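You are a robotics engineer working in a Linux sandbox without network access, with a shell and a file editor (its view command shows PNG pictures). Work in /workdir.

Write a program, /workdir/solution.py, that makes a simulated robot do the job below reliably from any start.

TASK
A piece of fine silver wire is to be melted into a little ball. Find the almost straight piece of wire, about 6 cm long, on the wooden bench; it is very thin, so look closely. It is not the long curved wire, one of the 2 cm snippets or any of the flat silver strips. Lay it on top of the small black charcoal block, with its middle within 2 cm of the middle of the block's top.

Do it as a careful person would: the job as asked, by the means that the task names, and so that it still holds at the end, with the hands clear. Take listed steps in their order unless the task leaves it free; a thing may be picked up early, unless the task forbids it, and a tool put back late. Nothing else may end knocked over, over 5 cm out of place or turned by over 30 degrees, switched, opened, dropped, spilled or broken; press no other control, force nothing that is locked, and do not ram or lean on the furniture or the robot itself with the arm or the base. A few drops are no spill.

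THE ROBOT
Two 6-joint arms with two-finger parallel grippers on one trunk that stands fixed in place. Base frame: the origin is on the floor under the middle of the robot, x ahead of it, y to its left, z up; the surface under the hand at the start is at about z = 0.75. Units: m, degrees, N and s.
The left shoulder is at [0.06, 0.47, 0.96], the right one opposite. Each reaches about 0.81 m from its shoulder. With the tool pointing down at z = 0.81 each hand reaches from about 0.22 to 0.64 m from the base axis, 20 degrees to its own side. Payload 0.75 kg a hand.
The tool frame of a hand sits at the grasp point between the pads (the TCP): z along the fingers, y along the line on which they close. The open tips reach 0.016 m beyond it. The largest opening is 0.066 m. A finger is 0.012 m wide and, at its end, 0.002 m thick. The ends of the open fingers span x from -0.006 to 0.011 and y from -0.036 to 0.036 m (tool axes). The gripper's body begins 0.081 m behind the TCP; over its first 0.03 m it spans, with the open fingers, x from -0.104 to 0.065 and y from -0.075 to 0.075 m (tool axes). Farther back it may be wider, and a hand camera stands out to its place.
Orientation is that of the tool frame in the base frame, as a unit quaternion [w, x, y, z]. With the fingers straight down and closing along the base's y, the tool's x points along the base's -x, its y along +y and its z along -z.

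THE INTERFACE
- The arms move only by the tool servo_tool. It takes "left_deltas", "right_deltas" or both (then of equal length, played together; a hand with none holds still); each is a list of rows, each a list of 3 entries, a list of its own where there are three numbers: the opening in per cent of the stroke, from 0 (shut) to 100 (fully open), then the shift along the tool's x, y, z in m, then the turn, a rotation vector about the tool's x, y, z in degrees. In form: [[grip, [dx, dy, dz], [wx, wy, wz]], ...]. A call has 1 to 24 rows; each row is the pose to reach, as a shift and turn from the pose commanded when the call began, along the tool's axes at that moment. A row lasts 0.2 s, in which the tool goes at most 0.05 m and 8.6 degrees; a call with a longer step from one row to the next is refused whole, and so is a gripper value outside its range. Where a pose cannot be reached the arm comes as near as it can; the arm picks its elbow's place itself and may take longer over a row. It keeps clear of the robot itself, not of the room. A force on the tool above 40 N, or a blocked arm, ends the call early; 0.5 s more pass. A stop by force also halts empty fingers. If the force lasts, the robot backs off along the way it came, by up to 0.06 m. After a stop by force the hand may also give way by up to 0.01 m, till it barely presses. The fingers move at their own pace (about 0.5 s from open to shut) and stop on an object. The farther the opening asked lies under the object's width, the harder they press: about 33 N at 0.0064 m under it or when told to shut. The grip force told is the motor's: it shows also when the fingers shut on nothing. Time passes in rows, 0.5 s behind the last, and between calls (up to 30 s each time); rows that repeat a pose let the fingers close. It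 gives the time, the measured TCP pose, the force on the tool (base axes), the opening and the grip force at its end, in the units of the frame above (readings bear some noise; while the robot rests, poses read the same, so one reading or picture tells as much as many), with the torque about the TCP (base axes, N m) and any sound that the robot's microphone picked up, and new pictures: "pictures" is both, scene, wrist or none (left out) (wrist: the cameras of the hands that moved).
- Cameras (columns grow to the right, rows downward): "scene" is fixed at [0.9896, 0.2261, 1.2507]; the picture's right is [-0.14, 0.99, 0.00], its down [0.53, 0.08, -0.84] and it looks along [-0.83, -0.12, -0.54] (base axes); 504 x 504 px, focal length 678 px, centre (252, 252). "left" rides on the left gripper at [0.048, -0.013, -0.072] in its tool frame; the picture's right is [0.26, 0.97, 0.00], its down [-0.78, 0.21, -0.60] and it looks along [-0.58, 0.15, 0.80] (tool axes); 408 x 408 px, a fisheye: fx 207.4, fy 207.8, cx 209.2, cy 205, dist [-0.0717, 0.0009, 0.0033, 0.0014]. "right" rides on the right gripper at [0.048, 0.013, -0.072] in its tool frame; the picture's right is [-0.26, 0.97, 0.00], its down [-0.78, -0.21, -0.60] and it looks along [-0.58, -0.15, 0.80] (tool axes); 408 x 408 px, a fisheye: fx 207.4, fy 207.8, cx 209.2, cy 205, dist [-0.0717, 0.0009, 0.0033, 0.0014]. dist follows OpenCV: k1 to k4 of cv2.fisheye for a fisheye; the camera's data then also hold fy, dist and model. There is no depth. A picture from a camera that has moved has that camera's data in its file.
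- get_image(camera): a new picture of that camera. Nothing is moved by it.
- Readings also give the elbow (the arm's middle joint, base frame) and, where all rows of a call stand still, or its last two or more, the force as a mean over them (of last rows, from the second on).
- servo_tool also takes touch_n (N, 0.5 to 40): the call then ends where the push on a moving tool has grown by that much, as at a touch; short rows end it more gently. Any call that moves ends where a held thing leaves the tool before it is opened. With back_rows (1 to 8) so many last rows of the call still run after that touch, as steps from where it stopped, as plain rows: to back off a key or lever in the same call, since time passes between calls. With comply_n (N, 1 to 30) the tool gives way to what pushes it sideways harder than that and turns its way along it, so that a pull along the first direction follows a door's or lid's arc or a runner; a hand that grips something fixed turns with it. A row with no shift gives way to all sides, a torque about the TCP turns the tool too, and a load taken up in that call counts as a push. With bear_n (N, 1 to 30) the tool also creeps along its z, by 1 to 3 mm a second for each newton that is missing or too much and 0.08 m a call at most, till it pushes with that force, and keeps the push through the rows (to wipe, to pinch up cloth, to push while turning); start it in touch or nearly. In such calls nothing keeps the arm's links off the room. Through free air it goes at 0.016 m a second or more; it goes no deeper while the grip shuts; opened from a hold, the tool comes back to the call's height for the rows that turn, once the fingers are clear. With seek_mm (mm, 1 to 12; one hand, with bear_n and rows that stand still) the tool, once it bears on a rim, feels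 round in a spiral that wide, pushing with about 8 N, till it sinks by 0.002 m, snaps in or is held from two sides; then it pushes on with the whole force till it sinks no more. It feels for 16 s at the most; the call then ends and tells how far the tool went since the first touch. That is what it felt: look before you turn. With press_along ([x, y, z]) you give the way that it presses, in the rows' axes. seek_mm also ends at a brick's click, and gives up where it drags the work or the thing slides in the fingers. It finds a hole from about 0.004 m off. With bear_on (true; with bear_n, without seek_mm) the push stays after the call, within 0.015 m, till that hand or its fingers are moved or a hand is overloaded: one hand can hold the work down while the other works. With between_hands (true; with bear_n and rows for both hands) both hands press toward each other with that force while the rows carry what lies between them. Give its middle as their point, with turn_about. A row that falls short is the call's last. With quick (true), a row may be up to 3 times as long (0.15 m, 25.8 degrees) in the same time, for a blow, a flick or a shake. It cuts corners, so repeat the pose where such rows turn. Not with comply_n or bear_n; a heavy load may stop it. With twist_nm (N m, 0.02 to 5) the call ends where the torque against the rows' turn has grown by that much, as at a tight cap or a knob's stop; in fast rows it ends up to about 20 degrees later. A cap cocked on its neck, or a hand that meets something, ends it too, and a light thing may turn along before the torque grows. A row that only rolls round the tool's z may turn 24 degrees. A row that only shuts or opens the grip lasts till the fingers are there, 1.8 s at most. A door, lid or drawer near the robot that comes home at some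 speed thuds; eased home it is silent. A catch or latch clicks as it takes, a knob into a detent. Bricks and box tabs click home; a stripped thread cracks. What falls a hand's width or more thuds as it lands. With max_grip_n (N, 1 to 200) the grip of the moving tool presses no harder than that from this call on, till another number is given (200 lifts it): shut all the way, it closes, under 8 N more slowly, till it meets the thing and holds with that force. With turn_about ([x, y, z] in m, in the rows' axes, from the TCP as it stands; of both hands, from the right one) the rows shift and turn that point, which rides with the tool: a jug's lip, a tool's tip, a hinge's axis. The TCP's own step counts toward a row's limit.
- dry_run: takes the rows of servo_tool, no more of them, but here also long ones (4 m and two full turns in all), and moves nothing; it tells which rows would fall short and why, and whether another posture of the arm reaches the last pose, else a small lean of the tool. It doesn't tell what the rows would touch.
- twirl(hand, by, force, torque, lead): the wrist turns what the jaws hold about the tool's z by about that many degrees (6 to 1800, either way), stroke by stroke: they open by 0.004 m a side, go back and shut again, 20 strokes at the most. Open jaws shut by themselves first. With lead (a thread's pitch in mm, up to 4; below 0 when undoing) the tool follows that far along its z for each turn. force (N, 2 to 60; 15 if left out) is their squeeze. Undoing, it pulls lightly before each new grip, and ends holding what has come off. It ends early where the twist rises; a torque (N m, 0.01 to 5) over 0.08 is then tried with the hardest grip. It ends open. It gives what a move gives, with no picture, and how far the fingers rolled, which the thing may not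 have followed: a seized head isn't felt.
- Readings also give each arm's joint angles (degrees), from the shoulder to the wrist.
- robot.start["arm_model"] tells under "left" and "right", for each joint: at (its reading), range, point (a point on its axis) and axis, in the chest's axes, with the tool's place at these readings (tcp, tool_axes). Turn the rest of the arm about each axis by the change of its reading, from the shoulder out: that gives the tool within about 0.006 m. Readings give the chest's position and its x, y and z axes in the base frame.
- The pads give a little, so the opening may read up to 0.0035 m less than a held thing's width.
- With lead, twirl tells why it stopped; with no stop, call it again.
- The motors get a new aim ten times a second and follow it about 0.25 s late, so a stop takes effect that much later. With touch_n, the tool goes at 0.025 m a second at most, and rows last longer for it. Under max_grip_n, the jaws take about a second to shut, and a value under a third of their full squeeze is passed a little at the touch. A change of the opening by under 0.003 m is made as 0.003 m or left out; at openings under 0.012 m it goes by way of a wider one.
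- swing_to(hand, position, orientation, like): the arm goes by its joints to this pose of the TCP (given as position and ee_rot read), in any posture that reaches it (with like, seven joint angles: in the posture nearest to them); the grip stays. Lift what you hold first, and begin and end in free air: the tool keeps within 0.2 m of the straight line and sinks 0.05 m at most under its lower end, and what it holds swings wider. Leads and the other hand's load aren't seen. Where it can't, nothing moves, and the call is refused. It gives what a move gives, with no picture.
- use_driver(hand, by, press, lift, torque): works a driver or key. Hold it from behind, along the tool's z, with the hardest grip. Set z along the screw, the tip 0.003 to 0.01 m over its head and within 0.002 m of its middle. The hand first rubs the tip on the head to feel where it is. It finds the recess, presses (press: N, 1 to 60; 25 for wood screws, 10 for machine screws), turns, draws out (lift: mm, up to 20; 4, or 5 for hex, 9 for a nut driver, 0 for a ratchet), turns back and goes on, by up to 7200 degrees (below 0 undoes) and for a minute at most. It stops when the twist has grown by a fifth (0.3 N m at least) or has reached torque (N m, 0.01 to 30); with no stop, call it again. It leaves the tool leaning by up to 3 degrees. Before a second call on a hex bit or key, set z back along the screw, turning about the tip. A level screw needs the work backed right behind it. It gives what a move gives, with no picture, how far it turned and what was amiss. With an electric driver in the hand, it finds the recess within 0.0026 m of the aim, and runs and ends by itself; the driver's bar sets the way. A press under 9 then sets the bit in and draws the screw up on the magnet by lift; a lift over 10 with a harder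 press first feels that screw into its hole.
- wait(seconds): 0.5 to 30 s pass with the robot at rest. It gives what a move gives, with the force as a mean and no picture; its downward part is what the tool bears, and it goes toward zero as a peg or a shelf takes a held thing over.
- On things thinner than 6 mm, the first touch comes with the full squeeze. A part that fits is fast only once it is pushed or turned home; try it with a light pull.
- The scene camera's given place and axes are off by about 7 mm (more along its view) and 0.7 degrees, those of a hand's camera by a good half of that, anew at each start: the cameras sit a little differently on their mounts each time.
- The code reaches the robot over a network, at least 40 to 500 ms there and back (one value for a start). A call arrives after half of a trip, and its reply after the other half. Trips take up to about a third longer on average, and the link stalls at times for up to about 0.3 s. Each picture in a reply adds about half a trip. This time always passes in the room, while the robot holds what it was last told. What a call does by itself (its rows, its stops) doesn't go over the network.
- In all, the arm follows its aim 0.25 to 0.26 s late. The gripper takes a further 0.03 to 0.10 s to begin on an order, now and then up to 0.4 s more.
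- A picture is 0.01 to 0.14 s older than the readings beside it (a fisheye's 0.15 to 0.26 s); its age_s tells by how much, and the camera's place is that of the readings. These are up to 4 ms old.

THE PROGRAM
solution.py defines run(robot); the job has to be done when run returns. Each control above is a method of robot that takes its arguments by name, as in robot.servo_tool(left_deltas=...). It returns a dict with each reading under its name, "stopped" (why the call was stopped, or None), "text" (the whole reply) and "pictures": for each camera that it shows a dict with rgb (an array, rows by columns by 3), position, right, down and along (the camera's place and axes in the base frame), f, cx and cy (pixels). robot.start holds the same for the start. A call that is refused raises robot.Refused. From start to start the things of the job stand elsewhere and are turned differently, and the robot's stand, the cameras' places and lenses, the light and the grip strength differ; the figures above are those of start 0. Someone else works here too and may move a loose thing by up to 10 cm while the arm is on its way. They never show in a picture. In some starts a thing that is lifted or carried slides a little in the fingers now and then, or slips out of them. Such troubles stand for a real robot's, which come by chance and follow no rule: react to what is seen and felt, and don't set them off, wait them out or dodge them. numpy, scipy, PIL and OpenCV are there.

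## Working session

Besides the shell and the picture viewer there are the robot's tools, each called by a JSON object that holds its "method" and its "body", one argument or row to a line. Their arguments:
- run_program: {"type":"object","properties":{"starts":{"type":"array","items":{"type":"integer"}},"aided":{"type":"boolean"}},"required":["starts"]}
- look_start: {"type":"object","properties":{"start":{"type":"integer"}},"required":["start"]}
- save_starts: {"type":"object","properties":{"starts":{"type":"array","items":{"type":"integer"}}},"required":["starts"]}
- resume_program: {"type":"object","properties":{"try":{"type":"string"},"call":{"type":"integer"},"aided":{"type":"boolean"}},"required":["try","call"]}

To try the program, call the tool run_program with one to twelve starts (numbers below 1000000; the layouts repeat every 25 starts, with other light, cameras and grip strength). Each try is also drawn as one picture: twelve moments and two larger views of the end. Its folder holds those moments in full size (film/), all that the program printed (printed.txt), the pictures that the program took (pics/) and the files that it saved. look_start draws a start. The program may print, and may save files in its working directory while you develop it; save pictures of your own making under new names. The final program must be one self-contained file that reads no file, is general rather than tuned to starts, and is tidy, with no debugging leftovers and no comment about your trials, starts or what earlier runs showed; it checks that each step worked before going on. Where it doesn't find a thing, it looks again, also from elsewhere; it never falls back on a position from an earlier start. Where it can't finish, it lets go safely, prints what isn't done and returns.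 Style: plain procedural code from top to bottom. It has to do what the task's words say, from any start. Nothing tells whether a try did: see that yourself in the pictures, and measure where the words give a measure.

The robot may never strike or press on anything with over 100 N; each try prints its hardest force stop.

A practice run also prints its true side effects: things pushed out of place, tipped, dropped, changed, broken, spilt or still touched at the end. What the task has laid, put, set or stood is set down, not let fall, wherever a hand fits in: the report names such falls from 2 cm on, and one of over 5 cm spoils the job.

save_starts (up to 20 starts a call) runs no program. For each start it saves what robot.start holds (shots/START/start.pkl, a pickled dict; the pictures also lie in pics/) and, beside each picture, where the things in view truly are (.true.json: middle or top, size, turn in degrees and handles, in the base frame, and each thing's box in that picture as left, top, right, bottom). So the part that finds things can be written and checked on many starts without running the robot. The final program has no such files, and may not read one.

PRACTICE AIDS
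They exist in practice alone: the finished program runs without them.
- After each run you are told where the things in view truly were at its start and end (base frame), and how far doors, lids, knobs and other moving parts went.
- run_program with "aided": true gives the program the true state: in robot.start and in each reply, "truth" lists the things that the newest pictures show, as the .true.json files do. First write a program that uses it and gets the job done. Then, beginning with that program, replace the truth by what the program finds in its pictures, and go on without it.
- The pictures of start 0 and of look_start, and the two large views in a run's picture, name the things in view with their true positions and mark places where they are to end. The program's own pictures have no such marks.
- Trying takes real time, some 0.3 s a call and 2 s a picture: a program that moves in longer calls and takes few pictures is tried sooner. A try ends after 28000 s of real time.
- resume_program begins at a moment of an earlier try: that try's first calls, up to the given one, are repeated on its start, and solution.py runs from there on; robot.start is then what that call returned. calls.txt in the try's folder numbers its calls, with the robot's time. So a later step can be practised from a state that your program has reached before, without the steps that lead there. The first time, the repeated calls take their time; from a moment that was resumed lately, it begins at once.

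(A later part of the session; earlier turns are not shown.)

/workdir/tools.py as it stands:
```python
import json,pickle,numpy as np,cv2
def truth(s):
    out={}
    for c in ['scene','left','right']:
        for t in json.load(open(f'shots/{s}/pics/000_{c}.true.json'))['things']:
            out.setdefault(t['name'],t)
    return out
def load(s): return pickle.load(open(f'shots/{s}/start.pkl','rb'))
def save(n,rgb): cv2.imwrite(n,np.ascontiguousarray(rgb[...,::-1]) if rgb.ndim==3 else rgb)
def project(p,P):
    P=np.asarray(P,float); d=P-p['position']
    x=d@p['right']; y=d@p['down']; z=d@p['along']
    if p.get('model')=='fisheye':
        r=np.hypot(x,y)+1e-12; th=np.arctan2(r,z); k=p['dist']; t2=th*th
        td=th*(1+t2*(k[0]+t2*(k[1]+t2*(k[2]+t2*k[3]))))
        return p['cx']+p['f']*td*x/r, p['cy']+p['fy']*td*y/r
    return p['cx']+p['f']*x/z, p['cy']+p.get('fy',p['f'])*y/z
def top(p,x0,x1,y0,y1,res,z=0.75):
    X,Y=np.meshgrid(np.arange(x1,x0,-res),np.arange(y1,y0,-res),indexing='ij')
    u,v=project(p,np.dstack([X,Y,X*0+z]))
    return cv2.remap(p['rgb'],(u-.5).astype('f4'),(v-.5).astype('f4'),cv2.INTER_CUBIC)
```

View /workdir/tmp/m0.png

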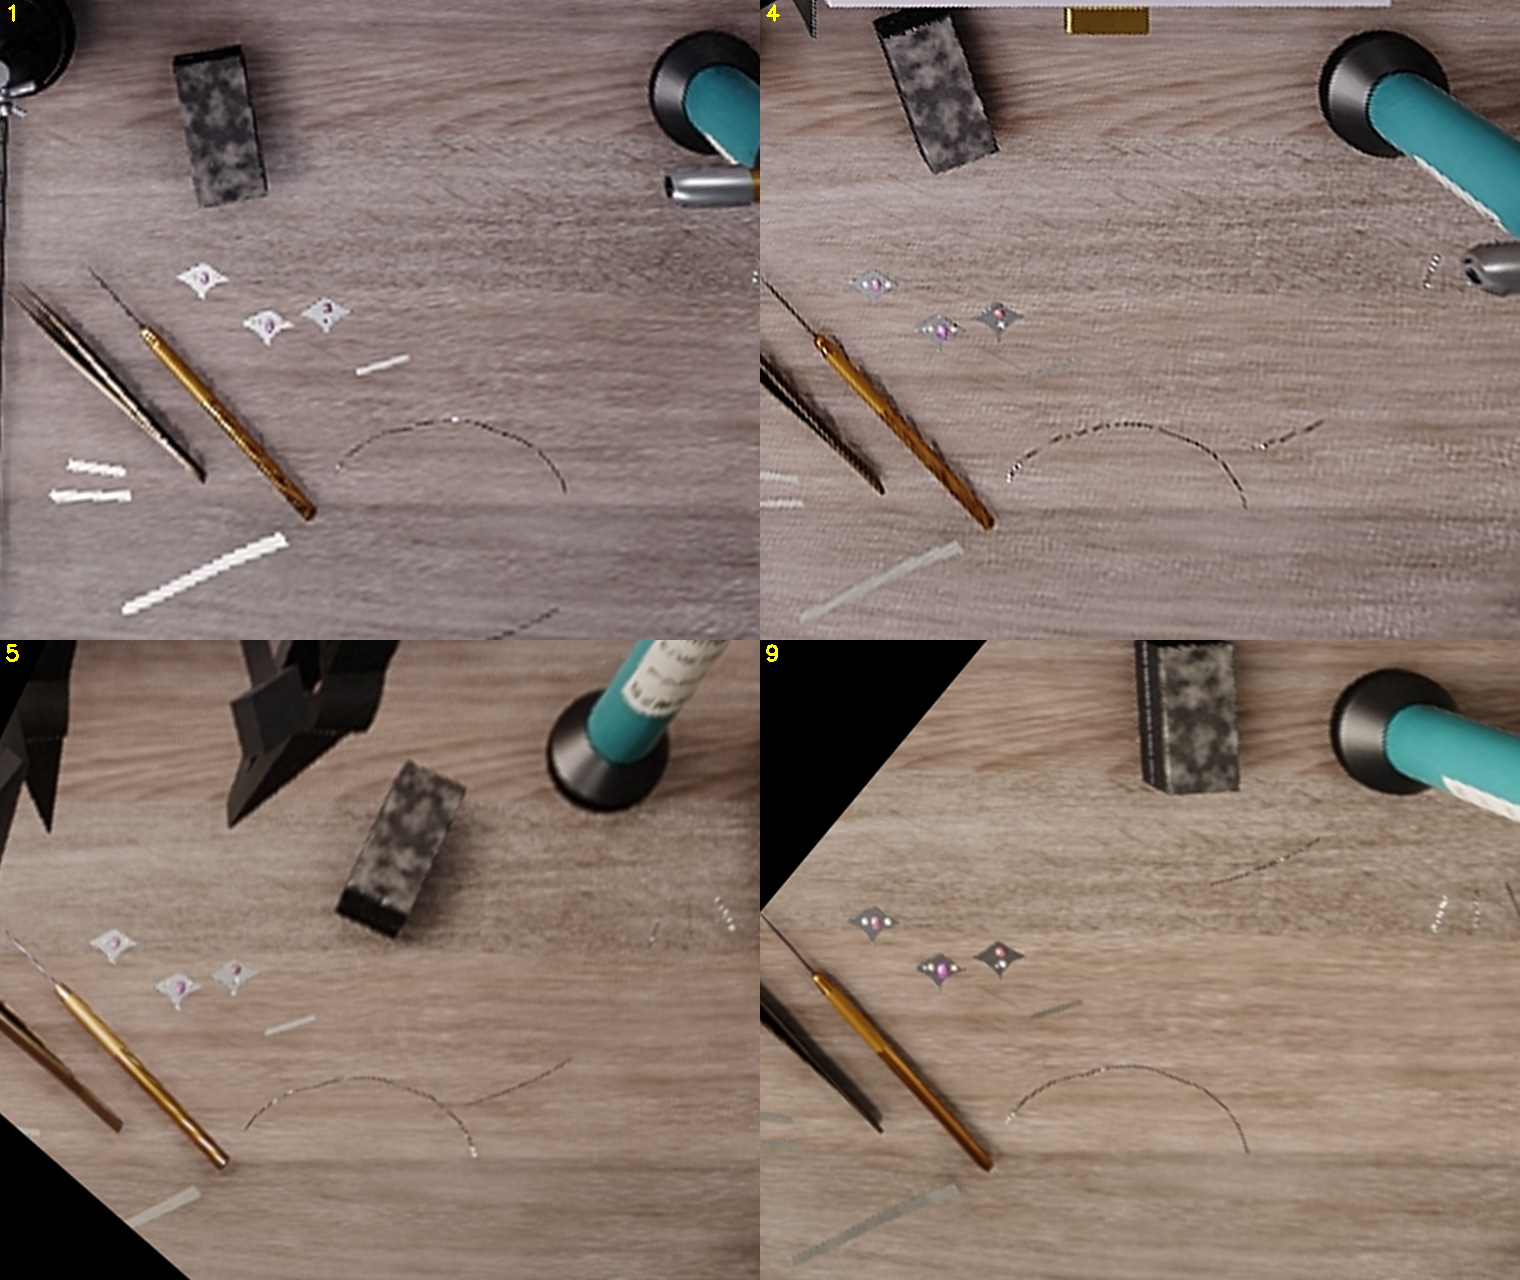

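View /workdir/tmp/m1.png

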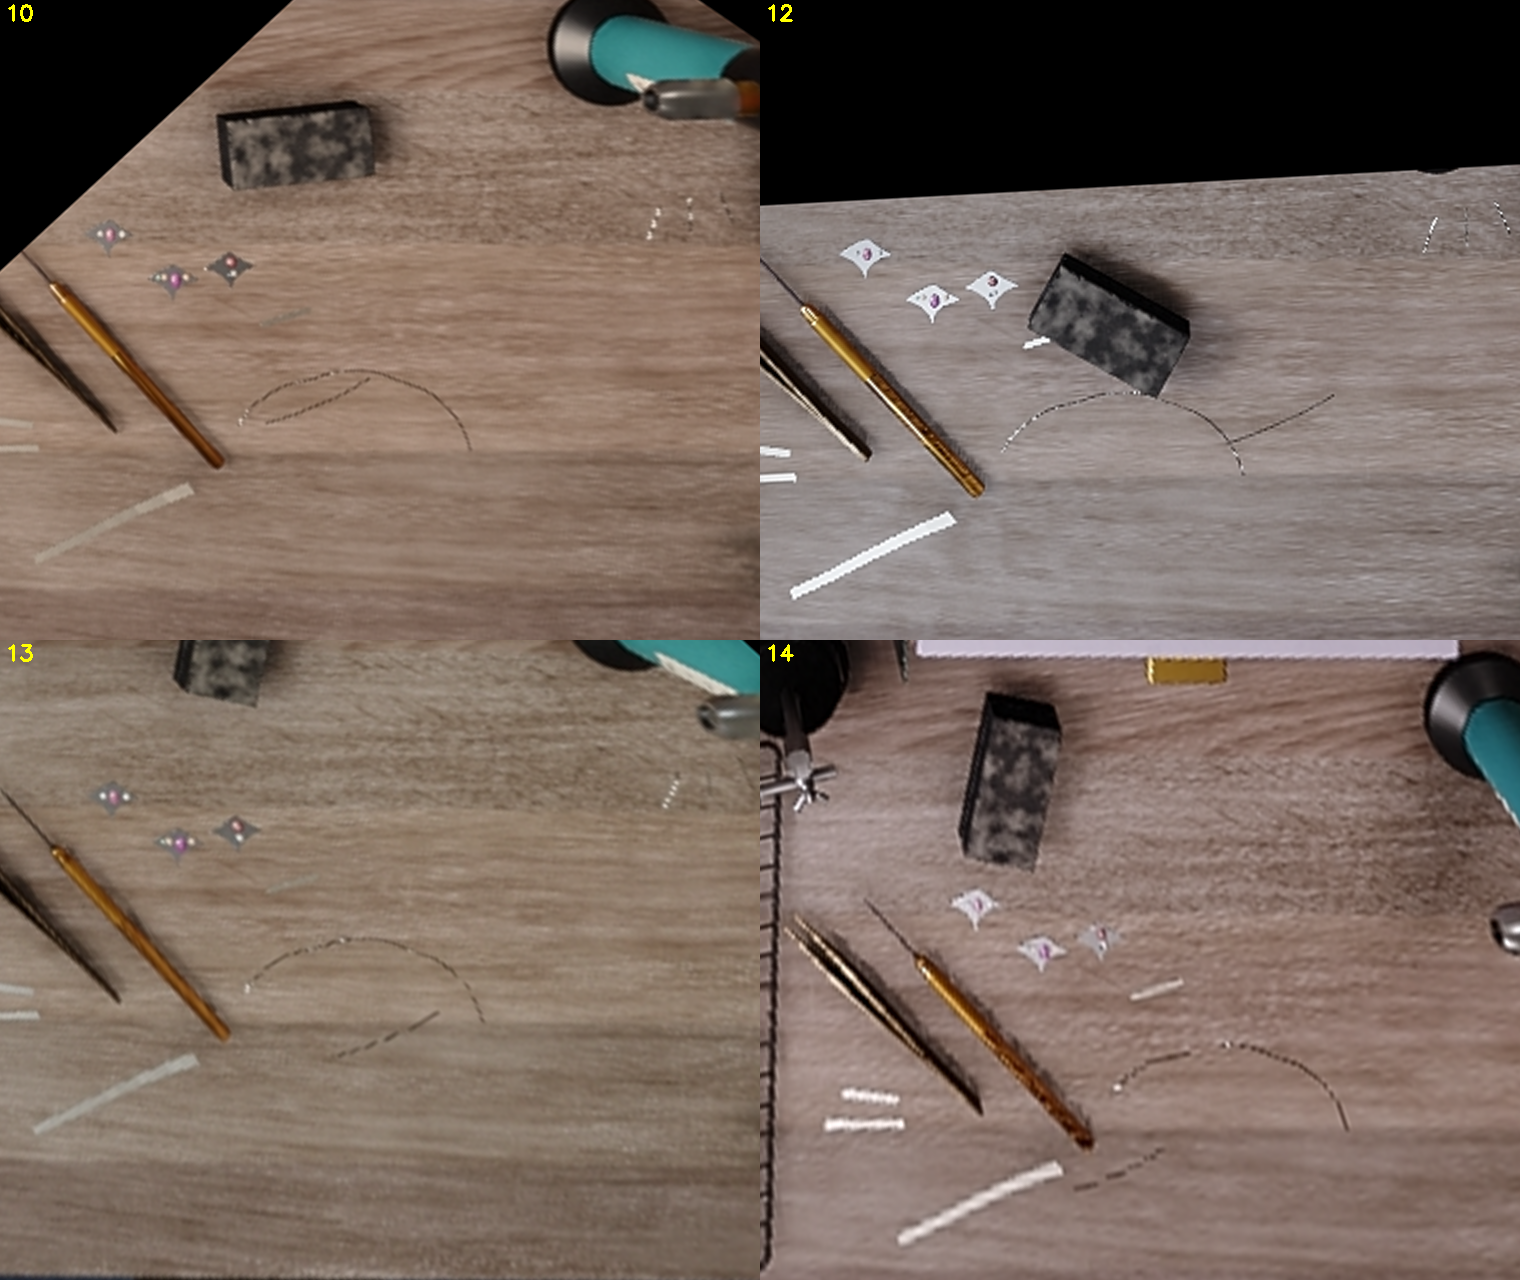

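```bash
cd /workdir; cat > solution.py <<'E'
import numpy as np, pickle
from scipy.spatial.transform import Rotation as Rot
LOG=[]
def pose(r,h):
    w,x,y,z=r[h+'_ee_rot']
    return np.array(r[h+'_position'],float), Rot.from_quat([x,y,z,w]).as_matrix()
def frame(yaw,lean=0):
    # yaw: heading of tool -x
    return Rot.from_euler('z',yaw,degrees=True).as_matrix()@Rot.from_euler('y',-lean,degrees=True).as_matrix()@np.diag([-1.,1,-1])
def go(robot,r,h,p,R,grip,step=0.03,hold=1,**kw):
    p0,R0=pose(r,h)
    d=R0.T@(np.array(p)-p0); w=Rot.from_matrix(R0.T@R).as_rotvec(degrees=True)
    n=int(max(1,np.ceil(np.linalg.norm(d)/step),np.ceil(np.linalg.norm(w)/7)))
    rows=[[grip,list(d*min(1,(i+1)/n)),list(w*min(1,(i+1)/n))] for i in range(n+hold)]
    r=robot.servo_tool(**{h+'_deltas':rows},**kw)
    LOG.append(r)
    p1,R1=pose(r,h)
    print('go',h,np.round(p,4),'err mm',np.round((p1-p)*1000,1),'deg',np.round(Rot.from_matrix(R1@R.T).as_rotvec(degrees=True),1),r[h+'_contact_force'],r[h+'_finger_gap'],r[h+'_finger_force'],r['stopped'],r['clock'])
    return r
def run(robot):
    r=robot.start; LOG.append(r)
    T={t['name']:t for t in r['truth']}
    w=np.array(T['short silver wire']['centre']); b=np.array(T['charcoal block']['centre'])
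    r=go(robot,r,'right',[0.3,-0.35,1.05],frame(0),100,pictures='scene')
    print(r['text'])
    R=frame(-66,0); h='left'
    r=go(robot,r,h,[w[0],w[1],0.95],R,100,pictures='wrist')
    r=go(robot,r,h,[w[0],w[1],0.87],R,100,pictures='wrist')
    r=go(robot,r,h,[w[0],w[1],0.82],R,100,pictures='both')
    r=go(robot,r,h,[w[0],w[1],0.79],R,30,pictures='both')
    r=go(robot,r,h,[w[0],w[1],0.79],R,30,pictures='wrist')
    r=go(robot,r,h,[w[0],w[1],0.75],R,30,step=0.002,hold=0,touch_n=4,pictures='both')
    print(r['text'])
    r=robot.servo_tool(left_deltas=[[0,[0,0,0],[0,0,0]]]*4,pictures='both'); LOG.append(r)
    print(r['text'])
    p,_=pose(r,h)
    r=go(robot,r,h,p+[0,0,0.04],R,0,step=0.01,pictures='both')
    print(r['text'])
    pickle.dump(LOG,open('log.pkl','wb'))
E
```

```text
(no output)
```

{"method": "run_program", "body": {
  "starts": [0],
  "aided": true
}}

```text
start 0: the program ran to its end; ended at 17 s after 9 calls; force stops 0; side effects: none; picture: runs/002_start0/film.png
truly, at the start (base frame, m): short silver wire middle [0.541, 0.146, 0.75], turned -90.0 degrees; charcoal block middle [0.501, 0.057, 0.76], turned 32.0 degrees; torch igniter button middle [0.585, -0.075, 0.897], slid to -0.0 (shut 0.0, open 0.005); torch gas knob middle [0.585, -0.1, 0.875], turned to 0.0 degrees (shut 0.0, open 120.0); third hand jaw middle [0.58, 0.339, 0.826], turned to -0.0 degrees (shut 0.0, open 10.0); third hand arm middle [0.59, 0.301, 0.818], turned to 0.0 degrees (shut -25.0, open 50.0); third hand swivel middle [0.61, 0.271, 0.818], turned to 0.0 degrees (shut -80.0, open 80.0); butane blowtorch middle [0.585, -0.059, 0.821], turned -90.0 degrees; soldering block middle [0.408, 0.456, 0.786], turned -69.0 degrees; narrow silver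 ring middle [0.515, -0.18, 0.756], turned -90.0 degrees; brass tweezers arm middle [0.439, 0.227, 0.755], turned to -0.0 degrees (shut 0.0, open 4.0); blackened silver ring middle [0.51, -0.212, 0.757], turned -90.0 degrees; steel bench block middle [0.35, -0.3, 0.76], turned -86.0 degrees; thin silver offcut middle [0.447, 0.086, 0.75], turned -90.0 degrees; brass tweezers middle [0.44, 0.221, 0.755], turned 46.0 degrees; short silver offcut middle [0.394, 0.228, 0.75], turned -90.0 degrees
truly, at the end (base frame, m): short silver wire middle [0.541, 0.146, 0.75], turned -90.0 degrees; charcoal block middle [0.501, 0.057, 0.76], turned 32.0 degrees; pink stone middle [0.489, 0.175, 0.752], turned -90.0 degrees; silver star plate middle [0.486, 0.176, 0.75], turned -90.0 degrees; red stone middle [0.475, 0.114, 0.752], turned -60.0 degrees; purple stone middle [0.466, 0.143, 0.752], turned -90.0 degrees; silver star plate middle [0.464, 0.144, 0.75], turned -90.0 degrees; silver star plate middle [0.47, 0.115, 0.75], turned -90.0 degrees; thin silver offcut middle [0.447, 0.086, 0.75], turned -90.0 degrees; soldering pick middle [0.434, 0.177, 0.754], turned 43.0 degrees; brass tweezers middle [0.44, 0.221, 0.755], turned 46.0 degrees; brass tweezers arm middle [0.439, 0.227, 0.755], turned to -0.0 degrees (shut 0.0, open 4.0); third hand swivel middle [0.61, 0.271, 0.818], turned to 0.0 degrees (shut -80.0, open 80.0); long silver wire middle [0.403, 0.096, 0.75], turned -90.0 degrees; third hand stand middle [0.61, 0.272, 0.781], turned -90.0 degrees; first long silver wire bend middle [0.417, 0.064, 0.75], turned to -0.0 degrees (shut 0.0, open 80.0)
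truly, parts that move: torch igniter button slides from 0 (shut) to 5 (open) mm: -0 at the start, -0 to -0 on the way, -0 at the end; torch gas knob turns from 0 (shut) to 120 (open) degrees: 0 at the start, 0 to 0 on the way, 0 at the end; third hand jaw turns from 0 (shut) to 10 (open) degrees: -0 at the start, -0 to -0 on the way, -0 at the end; third hand arm turns from -25 (shut) to 50 (open) degrees: 0 at the start, 0 to 0 on the way, 0 at the end; third hand swivel turns from -80 (shut) to 80 (open) degrees: 0 at the start, 0 to 0 on the way, 0 at the end; brass tweezers arm turns from 0 (shut) to 4 (open) degrees: -0 at the start, -0 to -0 on the way, -0 at the end; lilac case lid turns from 0 (shut) to 105 (open) degrees: -0 at the start, -0 to -0 on the way, -0 at the end; first long silver wire bend turns from 0 (shut) to 80 (open) degrees: -0 at the start, -0 to -0 on the way, -0 at the end
ft_joint angles: [34.0, 60.2, 0.0, 44.7, -0.1, 75.6, -32.2]
left_elbow: [0.2999, 0.3081, 1.0581]
right_position: [0.3009, -0.3506, 1.0484]
right_ee_rot: [-0.004, 0.002, 1.0, 0.003]
right_contact_force: [-4.7, -3.3, -5.2]
right_torque: [0.25, -0.38, 0.01]
right_finger_gap: 0.066
right_finger_force: 0.1
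right_joint angles: [25.9, -16.8, 0.0, 109.9, 0.6, 87.2, 26.0]
right_elbow: [0.0329, -0.4828, 1.2641]
left joints allow a turn about the tool's z of: [140.0, -200.0]
chest position: [-0.0001, 0.0001, 0.9598]
chest axes: [[1.0, 0.0, 0.0], [0.0, 1.0, 0.0], [0.0, 0.0, 1.0]]
stopped in row 6 (left hand): the force on the tool changed by as much as was asked; the commanded pose now lies on the row's line, as far along as the tool got
clock: 14.7
left_position: [0.5404, 0.1465, 0.7805]
left_ee_rot: [-0.001, 0.546, 0.838, 0.001]
left_contact_force: [12.1, -7.6, -0.3]
left_mean force: [8.21, -5.71, -0.05]
left_torque: [0.27, 0.26, 0.02]
left_finger_gap: 0.0
left_finger_force: 26.2
left_joint angles: [34.0, 60.1, 0.0, 44.8, -0.1, 75.3, -32.2]
left_elbow: [0.2999, 0.3081, 1.0581]
right_position: [0.301, -0.3505, 1.0486]
right_ee_rot: [-0.004, 0.002, 1.0, 0.003]
right_contact_force: [-4.6, -1.8, -4.6]
right_mean force: [-4.53, -2.32, -4.63]
right_torque: [0.25, -0.33, 0.0]
right_finger_gap: 0.066
right_finger_force: 0.1
right_joint angles: [25.9, -16.8, 0.0, 109.9, 0.6, 87.2, 26.0]
right_elbow: [0.0329, -0.4828, 1.2641]
left joints allow a turn about the tool's z of: [140.0, -200.0]
chest position: [-0.0001, 0.0001, 0.9598]
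chest axes: [[1.0, 0.0, 0.0], [0.0, 1.0, 0.0], [0.0, 0.0, 1.0]]
go left [0.5404 0.1465 0.8205] err mm [ -5.5   3.4 -17.4] deg [ 1.1  1.5 -0.2] [0.1, -1.4, -9.4] 0.0 25.7 None 16.6
clock: 16.6
left_position: [0.5349, 0.1499, 0.8031]
left_ee_rot: [-0.016, 0.546, 0.838, 0.001]
left_contact_force: [0.1, -1.4, -9.4]
left_torque: [-0.18, -0.39, 0.0]
left_finger_gap: 0.0
left_finger_force: 25.7
left_joint angles: [34.0, 58.1, 0.0, 44.4, -0.1, 79.3, -32.2]
left_elbow: [0.2969, 0.31, 1.0681]
right_position: [0.301, -0.3505, 1.0488]
right_ee_rot: [-0.004, 0.002, 1.0, 0.003]
right_contact_force: [-3.2, -1.0, -3.7]
right_torque: [0.22, -0.25, 0.0]
right_finger_gap: 0.066
right_finger_force: 0.1
right_joint angles: [25.9, -16.8, 0.0, 109.8, 0.6, 87.2, 26.0]
right_elbow: [0.0329, -0.4828, 1.2641]
left joints allow a turn about the tool's z of: [140.0, -200.0]
chest position: [-0.0001, 0.0001, 0.9598]
chest axes: [[1.0, 0.0, 0.0], [0.0, 1.0, 0.0], [0.0, 0.0, 1.0]]
```

```bash
cd /workdir; ls runs/002_start0 runs/002_start0/*/; grep -E '^go|stopped' runs/002_start0/printed.txt; cat runs/002_start0/calls.txt | cut -c1-200
```

```text
runs/002_start0:
calls.txt
film
film.png
log.pkl
pics
printed.txt
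solution.py

runs/002_start0/film/:
00_0s.png
01_3s.png
02_3s.png
03_8s.png
04_10s.png
05_10s.png
06_13s.png
07_13s.png
08_15s.png
09_17s.png
10_17s.png
11_17s.png

runs/002_start0/pics/:
000_left.json
000_left.png
000_right.json
000_right.png
000_scene.json
000_scene.png
001_scene.json
001_scene.png
002_left.json
002_left.png
003_left.json
003_left.png
004_left.json
004_left.png
004_scene.json
004_scene.png
005_left.json
005_left.png
005_scene.json
005_scene.png
006_left.json
006_left.png
007_left.json
007_left.png
007_scene.json
007_scene.png
008_left.json
008_left.png
008_scene.json
008_scene.png
009_left.json
009_left.png
009_scene.json
009_scene.png
go right [ 0.3  -0.35  1.05] err mm [ 2.4  0.5 -1.4] deg [ 0.5  0.3 -0.1] [10.8, 7.4, 3.8] 0.066 0.0 None 2.8
go left [0.541 0.146 0.95 ] err mm [-4.2  9.6  2.2] deg [0.6 0.5 2.9] [-11.4, 6.9, -0.9] 0.066 0.1 None 5.5
go left [0.541 0.146 0.87 ] err mm [ 1.8 -1.3  2.7] deg [-0.2 -0.5 -0.1] [-25.3, 17.2, -0.8] 0.066 0.1 None 7.1
go left [0.541 0.146 0.82 ] err mm [ 3.  -3.2  6.4] deg [-0.6 -0.7 -0.2] [5.5, -4.4, 5.7] 0.066 0.1 None 8.4
go left [0.541 0.146 0.79 ] err mm [-1.1  0.1 -1. ] deg [-0.   0.2 -0.1] [6.1, -4.2, 4.6] 0.0198 0.1 None 9.8
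go left [0.541 0.146 0.79 ] err mm [-1.7  0.4 -4. ] deg [ 0.1  0.4 -0.1] [-16.2, 11.2, 3.2] 0.0198 0.0 None 11.0
go left [0.541 0.146 0.75 ] err mm [-1.8  1.2 30.7] deg [ 0.4  0.4 -0.2] [-14.0, 8.9, -1.3] 0.0198 0.1 stopped in row 6 (left hand): the force on the tool changed by as much as was asked; the commanded pose now lies on the row's line, as far along as the tool got 12.9
stopped in row 6 (left hand): the force on the tool changed by as much as was asked; the commanded pose now lies on the row's line, as far along as the tool got
go left [0.5404 0.1465 0.8205] err mm [ -5.5   3.4 -17.4] deg [ 1.1  1.5 -0.2] [0.1, -1.4, -9.4] 0.0 25.7 None 16.6
1 2.8 s servo_tool
2 5.5 s servo_tool
3 7.1 s servo_tool
4 8.4 s servo_tool
5 9.8 s servo_tool
6 11.0 s servo_tool
7 12.9 s servo_tool
8 14.7 s servo_tool
9 16.6 s servo_tool
```

View /workdir/runs/002_start0/film.png

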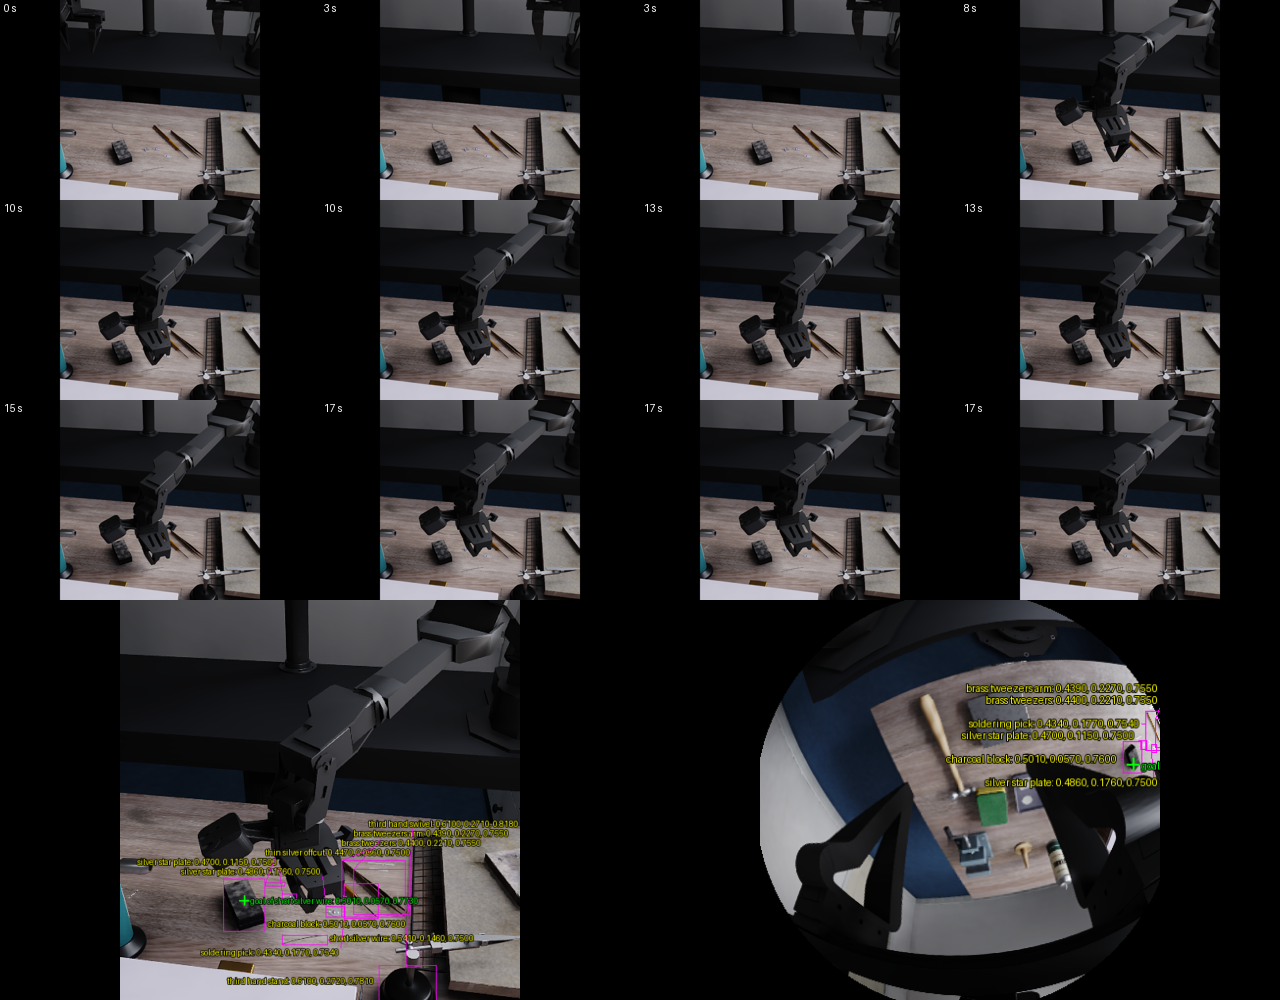

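```bash
cd /workdir; cat >> tools.py <<'E'
def sheet(ims,n,name,scale=1):
    ims=[cv2.resize(np.ascontiguousarray(i if i.ndim==3 else np.dstack([i]*3)),None,fx=scale,fy=scale,interpolation=cv2.INTER_CUBIC) for i in ims]
    H=max(i.shape[0] for i in ims); W=max(i.shape[1] for i in ims)
    ims=[np.pad(i,((0,H-i.shape[0]),(0,W-i.shape[1]),(0,0))) for i in ims]
    while len(ims)%n: ims.append(ims[0]*0)
    save(name,np.vstack([np.hstack(ims[i:i+n]) for i in range(0,len(ims),n)]))
def log(run): return pickle.load(open(f'runs/{run}/log.pkl','rb'))
E
python3 -c "
from tools import *
L=log('002_start0')
sheet([L[i]['pictures']['left']['rgb'] for i in (2,3,4,5,7,8)],3,'tmp/a.png',1.5)
print(L[5]['text'])
print(L[5].keys())
"
```

```text
clock: 9.8
left_position: [0.5399, 0.1461, 0.789]
left_ee_rot: [-0.001, 0.545, 0.838, -0.001]
left_contact_force: [6.1, -4.2, 4.6]
left_torque: [0.22, 0.38, -0.01]
left_finger_gap: 0.0198
left_finger_force: 0.1
left_joint angles: [34.0, 59.3, 0.0, 44.8, 0.1, 75.9, -32.2]
left_elbow: [0.2991, 0.309, 1.0621]
right_position: [0.3012, -0.3505, 1.0481]
right_ee_rot: [-0.004, 0.002, 1.0, 0.004]
right_contact_force: [8.0, 4.8, 1.7]
right_torque: [0.04, -0.28, -0.02]
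right_finger_gap: 0.066
right_finger_force: 0.0
right_joint angles: [25.9, -16.8, 0.0, 109.9, 0.7, 87.1, 26.0]
right_elbow: [0.0329, -0.4828, 1.2641]
left joints allow a turn about the tool's z of: [140.0, -200.0]
chest position: [-0.0001, 0.0001, 0.9598]
chest axes: [[1.0, 0.0, 0.0], [0.0, 1.0, 0.0], [0.0, 0.0, 1.0]]
dict_keys(['stopped', 'text', 'clock', 'left_position', 'left_ee_rot', 'left_contact_force', 'left_torque', 'left_finger_gap', 'left_finger_force', 'left_joint angles', 'left_elbow', 'right_position', 'right_ee_rot', 'right_contact_force', 'right_torque', 'right_finger_gap', 'right_finger_force', 'right_joint angles', 'right_elbow', "left joints allow a turn about the tool's z of", 'chest position', 'chest axes', 'truth', 'pictures'])
```

View /workdir/tmp/a.png

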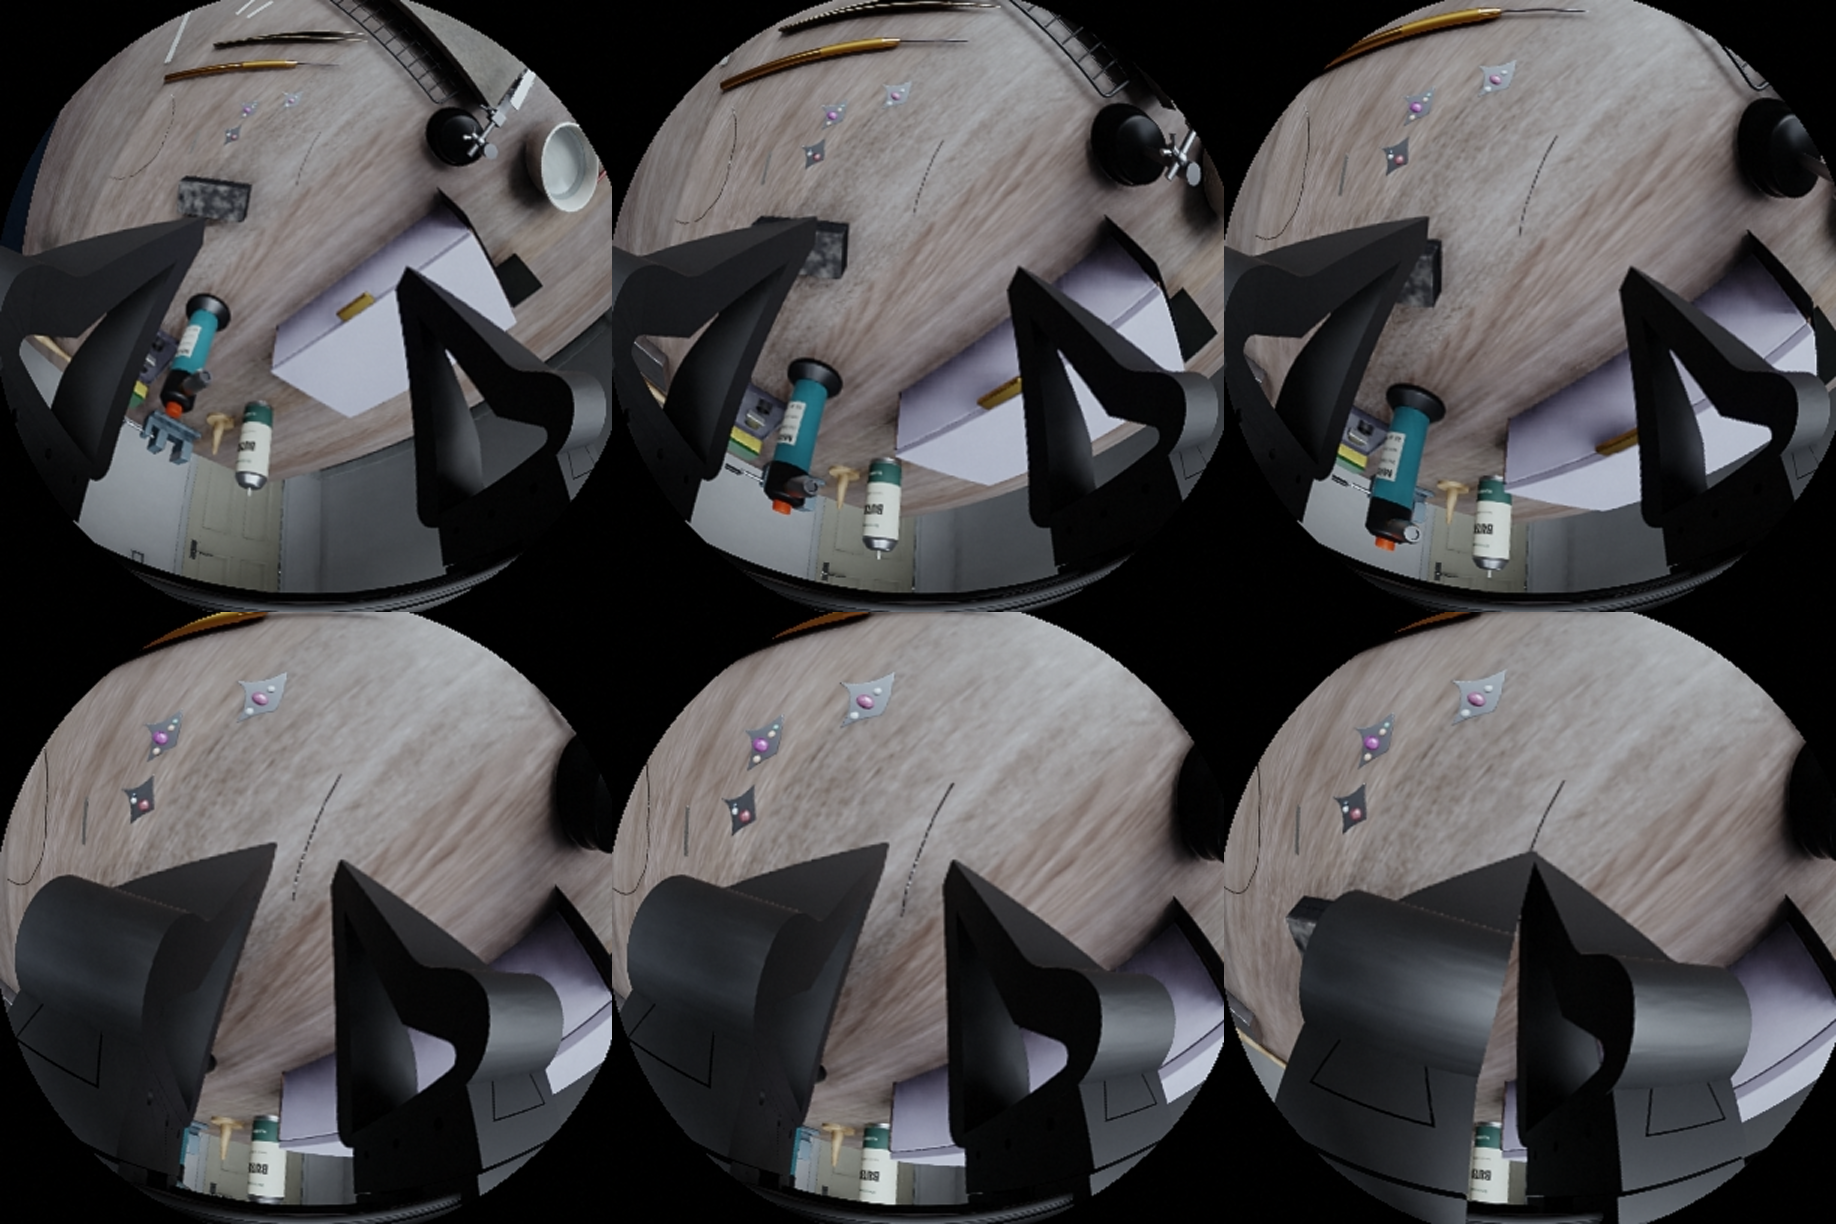

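```bash
cd /workdir; python3 -c "
from tools import *
L=log('002_start0')
ps=[L[1]['pictures']['scene']]+[L[i]['pictures']['left'] for i in (2,4,5)]
ims=[top(p,0.36,0.66,0.0,0.3,0.00075) for p in ps]
def hp(i):
    g=np.log(i.astype('f4').mean(2)+8); h=cv2.GaussianBlur(g,(0,0),1.3)-cv2.GaussianBlur(g,(0,0),7)
    return np.clip(128+h*1200,0,255).astype('u1')
sheet(ims+[hp(i) for i in ims],4,'tmp/a.png',1)
"
```

```text
(no output)
```

View /workdir/tmp/a.png

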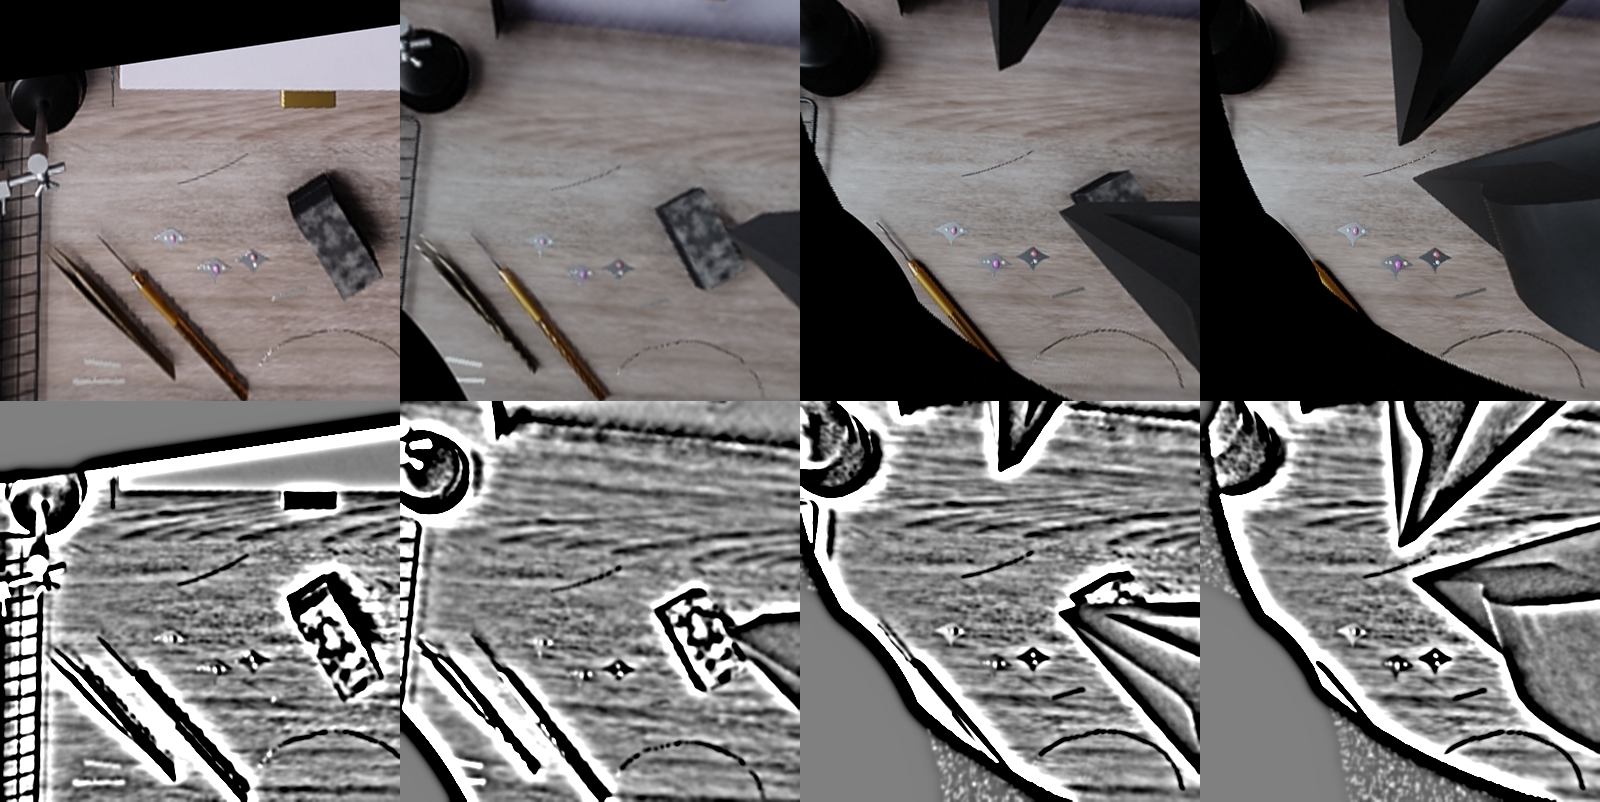

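```bash
cd /workdir; cat > vis.py <<'E'
import numpy as np, cv2
from scipy.spatial.transform import Rotation
from scipy.optimize import least_squares
BENCH_Z=0.75
def turn(v): return Rotation.from_rotvec(v).as_matrix()
def make_view(p):
    axes=Rotation.from_matrix(np.array([p['right'],p['down'],p['along']],float).T).as_matrix()
    return dict(rgb=np.asarray(p['rgb']),at=np.array(p['position'],float),axes=axes,f=np.array([p['f'],p.get('fy',p['f'])]),
                c=np.array([p['cx'],p['cy']])-0.5,dist=np.array(p['dist']) if p.get('model')=='fisheye' else None)
def project(view,P):
    q=(P-view['at'])@view['axes']
    r=np.hypot(q[...,0],q[...,1])+1e-9
    th=np.arctan2(r,q[...,2])
    if view['dist'] is None: rad=np.tan(np.minimum(th,1.4))
    else: rad=th*np.polyval(np.r_[view['dist'][::-1],1],np.minimum(th,1.6)**2)
    return q[...,:2]*(rad/r)[...,None]*view['f']+view['c']
def rays(view,uv):
    m=(np.asarray(uv,float)-view['c'])/view['f']
    r=np.hypot(m[...,0],m[...,1])+1e-9
    if view['dist'] is None: th=np.arctan(r)
    else:
        th=r
        for _ in range(12): th=r/np.polyval(np.r_[view['dist'][::-1],1],np.minimum(th,1.6)**2)
    return np.concatenate([m*(np.sin(th)/r)[...,None],np.cos(th)[...,None]],-1)@view['axes'].T
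def sample(view,img,P,interp=cv2.INTER_LINEAR):
    uv=project(view,P).astype(np.float32)
    return cv2.remap(img,uv[...,0],uv[...,1],interp)
def grid(x0,x1,y0,y1,step,z=BENCH_Z):
    X,Y=np.meshgrid(np.arange(x0,x1,step),np.arange(y0,y1,step),indexing='ij')
    return np.dstack([X,Y,np.full_like(X,z)])
MAP=grid(0.2,0.75,-0.25,0.42,0.001)
def blur(a,s): return cv2.GaussianBlur(a,(0,0),s)
def disc(r): return cv2.getStructuringElement(cv2.MORPH_ELLIPSE,(2*r+1,2*r+1))
def wood_mask(view):
    lg=np.log(blur(view['rgb'].astype(np.float32),0.8)+4)
    feat=np.dstack([lg.mean(2),lg[...,0]-lg[...,2],lg[...,1]-(lg[...,0]+lg[...,2])/2])
    s=sample(view,feat,grid(0.3,0.58,-0.08,0.24,0.004)).reshape(-1,3)
    s=s[s[:,0]>np.percentile(s[:,0],90)-0.7]
    m=np.median(s,0)
    d=feat-m
    view['feat']=feat; view['wood_colour']=m
    return ((d[...,0]>-0.5)&(d[...,0]<0.5)&(np.abs(d[...,1])<0.3)&(np.abs(d[...,2])<0.08)).astype(np.uint8)
def grain(view):
    if 'wood' not in view: view['wood']=wood_mask(view)
    inner=cv2.erode(view['wood'],disc(2)).astype(np.float32)
    uv=project(view,MAP).astype(np.float32)
    g=cv2.remap(view['feat'][...,0],uv[...,0],uv[...,1],cv2.INTER_LINEAR)
    m=(cv2.remap(inner,uv[...,0],uv[...,1],cv2.INTER_LINEAR)>0.99).astype(np.float32)
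    d=MAP-view['at']; dist=np.linalg.norm(d,axis=2)
    m*=dist**2/np.abs(d[...,2])/view['f'][0]<0.0035
    sm=lambda a,s: blur(a*m,s)/(blur(m,s)+1e-4)
    h=sm(g,1.0)-sm(g,5.0)
    h=np.clip(h/np.sqrt(sm(h*h,8)+1e-5),-2,2)*m
    return h,m
def register(view,ref,reaches=(35,12,5,3),verbose=False):
    view=dict(view); at0,axes0=view['at'],view['axes']
    for reach in reaches:
        h,m=grain(view)
        half=24 if reach>8 else 16
        A=[];B=[];W=[]
        gx,gy=np.gradient(h)
        e=half+reach
        for i in range(e,h.shape[0]-e,16):
            for j in range(e,h.shape[1]-e,16):
                box=np.s_[i-half:i+half+1,j-half:j+half+1]
                if m[box].mean()<0.6 or ref[1][box].mean()<0.5: continue
                c=cv2.matchTemplate(ref[0][i-e:i+e+1,j-e:j+e+1],h[box],cv2.TM_CCORR)/np.sqrt((h[box]**2).sum()*h[box].size*0.8)
                a,b=np.unravel_index(c.argmax(),c.shape)
                if c[a,b]<0.3 or min(a,b)==0 or max(a,b)==2*reach: continue
                caa=2*c[a,b]-c[a-1,b]-c[a+1,b]+1e-6; cbb=2*c[a,b]-c[a,b-1]-c[a,b+1]+1e-6
                da=(c[a+1,b]-c[a-1,b])/2/caa; db=(c[a,b+1]-c[a,b-1])/2/cbb
                A.append(MAP[i,j]); B.append(MAP[i,j,:2]+0.001*np.array([a+da-reach,b+db-reach])); W.append(np.sqrt([caa,cbb])*c[a,b])
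        if len(A)<8: return None
        A=np.array(A);B=np.array(B);W=np.array(W); W/=np.median(W)
        local=(A-view['at'])@view['axes']
        def misses(x):
            d=local@(turn(x[3:])@axes0).T; at=at0+x[:3]
            return at[:2]+d[:,:2]*((BENCH_Z-at[2])/d[:,2:])-B
        x=np.r_[view['at']-at0,Rotation.from_matrix(view['axes']@axes0.T).as_rotvec()]
        for s in (reach*0.0004,reach*0.0002,max(reach*0.0001,0.0005)):
            x=least_squares(lambda x:np.r_[(misses(x)*W).ravel()/s,x[:3]/0.015,x[3:]/0.08],x,loss='cauchy',x_scale=[.01]*3+[.05]*3).x
        view['at']=at0+x[:3]; view['axes']=turn(x[3:])@axes0
        err=np.linalg.norm(misses(x),axis=1)
        view['agree']=int((err<0.0015).sum()); view['tried']=len(A)
        if verbose: print(reach,len(A),view['agree'],np.round(np.median(err)*1000,2),np.round(x[:3]*1000,1),np.round(np.degrees(x[3:]),2))
    return view
E
python3 -c "
from tools import log,sheet
from vis import *
import time
L=log('002_start0')
sc=make_view(L[1]['pictures']['scene']); ref=grain(sc)
ims=[sample(sc,sc['rgb'],MAP),(128+ref[0]*60).astype('u1')]
for i,c in [(0,'left'),(0,'right')]+[(i,'left') for i in (2,3,4,5,6,7,8,9)]:
    t=time.time()
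    v=register(make_view(L[i]['pictures'][c]),ref,verbose=True); print(i,time.time()-t)
    if i in(2,7): ims+=[sample(v,v['rgb'],MAP),(128+grain(v)[0]*60).astype('u1')]
sheet([i[::-1,::-1] for i in ims[::2]+ims[1::2]],3,'tmp/a.png',0.8)
"
```

```text
35 302 259 0.69 [-3.5 -4.7 -3.8] [-1.77 -0.59  3.04]
12 310 274 0.58 [-3.5 -4.4 -4.1] [-1.83 -0.59  3.05]
5 307 250 0.76 [-3.1 -4.  -4.3] [-1.88 -0.53  3.04]
3 286 234 0.73 [-3.2 -4.3 -4.2] [-1.85 -0.55  3.04]
0 0.7335870265960693
35 341 233 0.84 [-17.1   6.    2. ] [-0.5  -2.43 -1.14]
12 316 245 0.68 [-16.9   5.7   2.3] [-0.47 -2.38 -1.13]
5 298 226 0.79 [-16.9   5.7   2.4] [-0.46 -2.37 -1.13]
3 277 229 0.79 [-17.    5.6   2.2] [-0.44 -2.4  -1.14]
0 0.6341354846954346
35 221 140 1.02 [-5.  -9.5  8.2] [-2.27 -1.73  4.1 ]
12 322 297 0.52 [-5.1 -6.9  7.8] [-2.77 -1.73  4.16]
5 315 273 0.51 [-4.6 -6.9  7.6] [-2.78 -1.61  4.17]
3 306 272 0.53 [-4.7 -7.   7.7] [-2.75 -1.63  4.17]
2 0.6719200611114502
35 223 187 0.53 [-7.6 -6.5 -6.7] [-1.44  0.63  3.25]
12 223 210 0.44 [-7.4 -6.6 -6.7] [-1.41  0.71  3.32]
5 222 198 0.48 [-7.1 -6.6 -6.8] [-1.41  0.77  3.34]
3 214 198 0.46 [-7.1 -6.8 -6.7] [-1.36  0.78  3.34]
3 0.5967245101928711
35 176 135 0.61 [-4.8 -8.4 -2.6] [-1.8   0.28  3.23]
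12 167 157 0.4 [-5.4 -8.  -2.6] [-1.93  0.09  3.32]
5 165 153 0.4 [-5.2 -7.9 -2.6] [-1.93  0.16  3.35]
3 159 150 0.4 [-5.2 -8.  -2.6] [-1.92  0.16  3.36]
4 0.5181424617767334
35 118 90 0.6 [ -3.1 -10.5  -2.9] [-0.92  1.12  3.13]
12 112 106 0.3 [-5.2 -8.9 -3.1] [-1.71  0.17  3.25]
5 111 104 0.41 [-5.5 -8.5 -3.2] [-1.86  0.03  3.31]
3 107 102 0.35 [-5.6 -8.4 -3.2] [-1.91 -0.02  3.34]
5 0.46102285385131836
35 111 86 0.7 [ -3.5 -10.3  -3.6] [-1.    1.03  3.09]
12 103 99 0.31 [-5.4 -8.8 -3.6] [-1.74  0.13  3.28]
5 107 99 0.38 [-5.8 -8.3 -3.7] [-1.97 -0.03  3.35]
3 108 102 0.34 [-5.9 -8.2 -3.7] [-2.   -0.09  3.36]
6 0.4510929584503174
35 101 82 0.66 [ -3.5 -10.   -3.5] [-1.03  1.09  3.12]
12 93 87 0.3 [-5.5 -8.6 -3.5] [-1.79  0.08  3.24]
5 103 91 0.36 [-5.8 -8.1 -3.6] [-2.   -0.06  3.32]
3 99 91 0.28 [-5.9 -8.1 -3.6] [-1.99 -0.12  3.32]
7 0.45400238037109375
35 115 107 0.52 [-5.1 -9.4 -3.4] [-1.52  0.39  3.24]
12 108 108 0.24 [-5.5 -9.  -3.4] [-1.65  0.17  3.29]
5 117 110 0.36 [-5.6 -8.8 -3.5] [-1.73  0.15  3.34]
3 115 108 0.33 [-5.7 -8.8 -3.5] [-1.75  0.11  3.34]
8 0.4666168689727783
35 154 132 0.54 [-5.3 -8.7 -3.9] [-1.62  0.06  3.2 ]
12 144 139 0.3 [-5.4 -8.5 -4. ] [-1.7   0.03  3.27]
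5 145 128 0.41 [-5.4 -8.3 -4. ] [-1.72  0.03  3.29]
3 142 131 0.38 [-5.4 -8.3 -4. ] [-1.73  0.01  3.28]
9 0.4920058250427246
```

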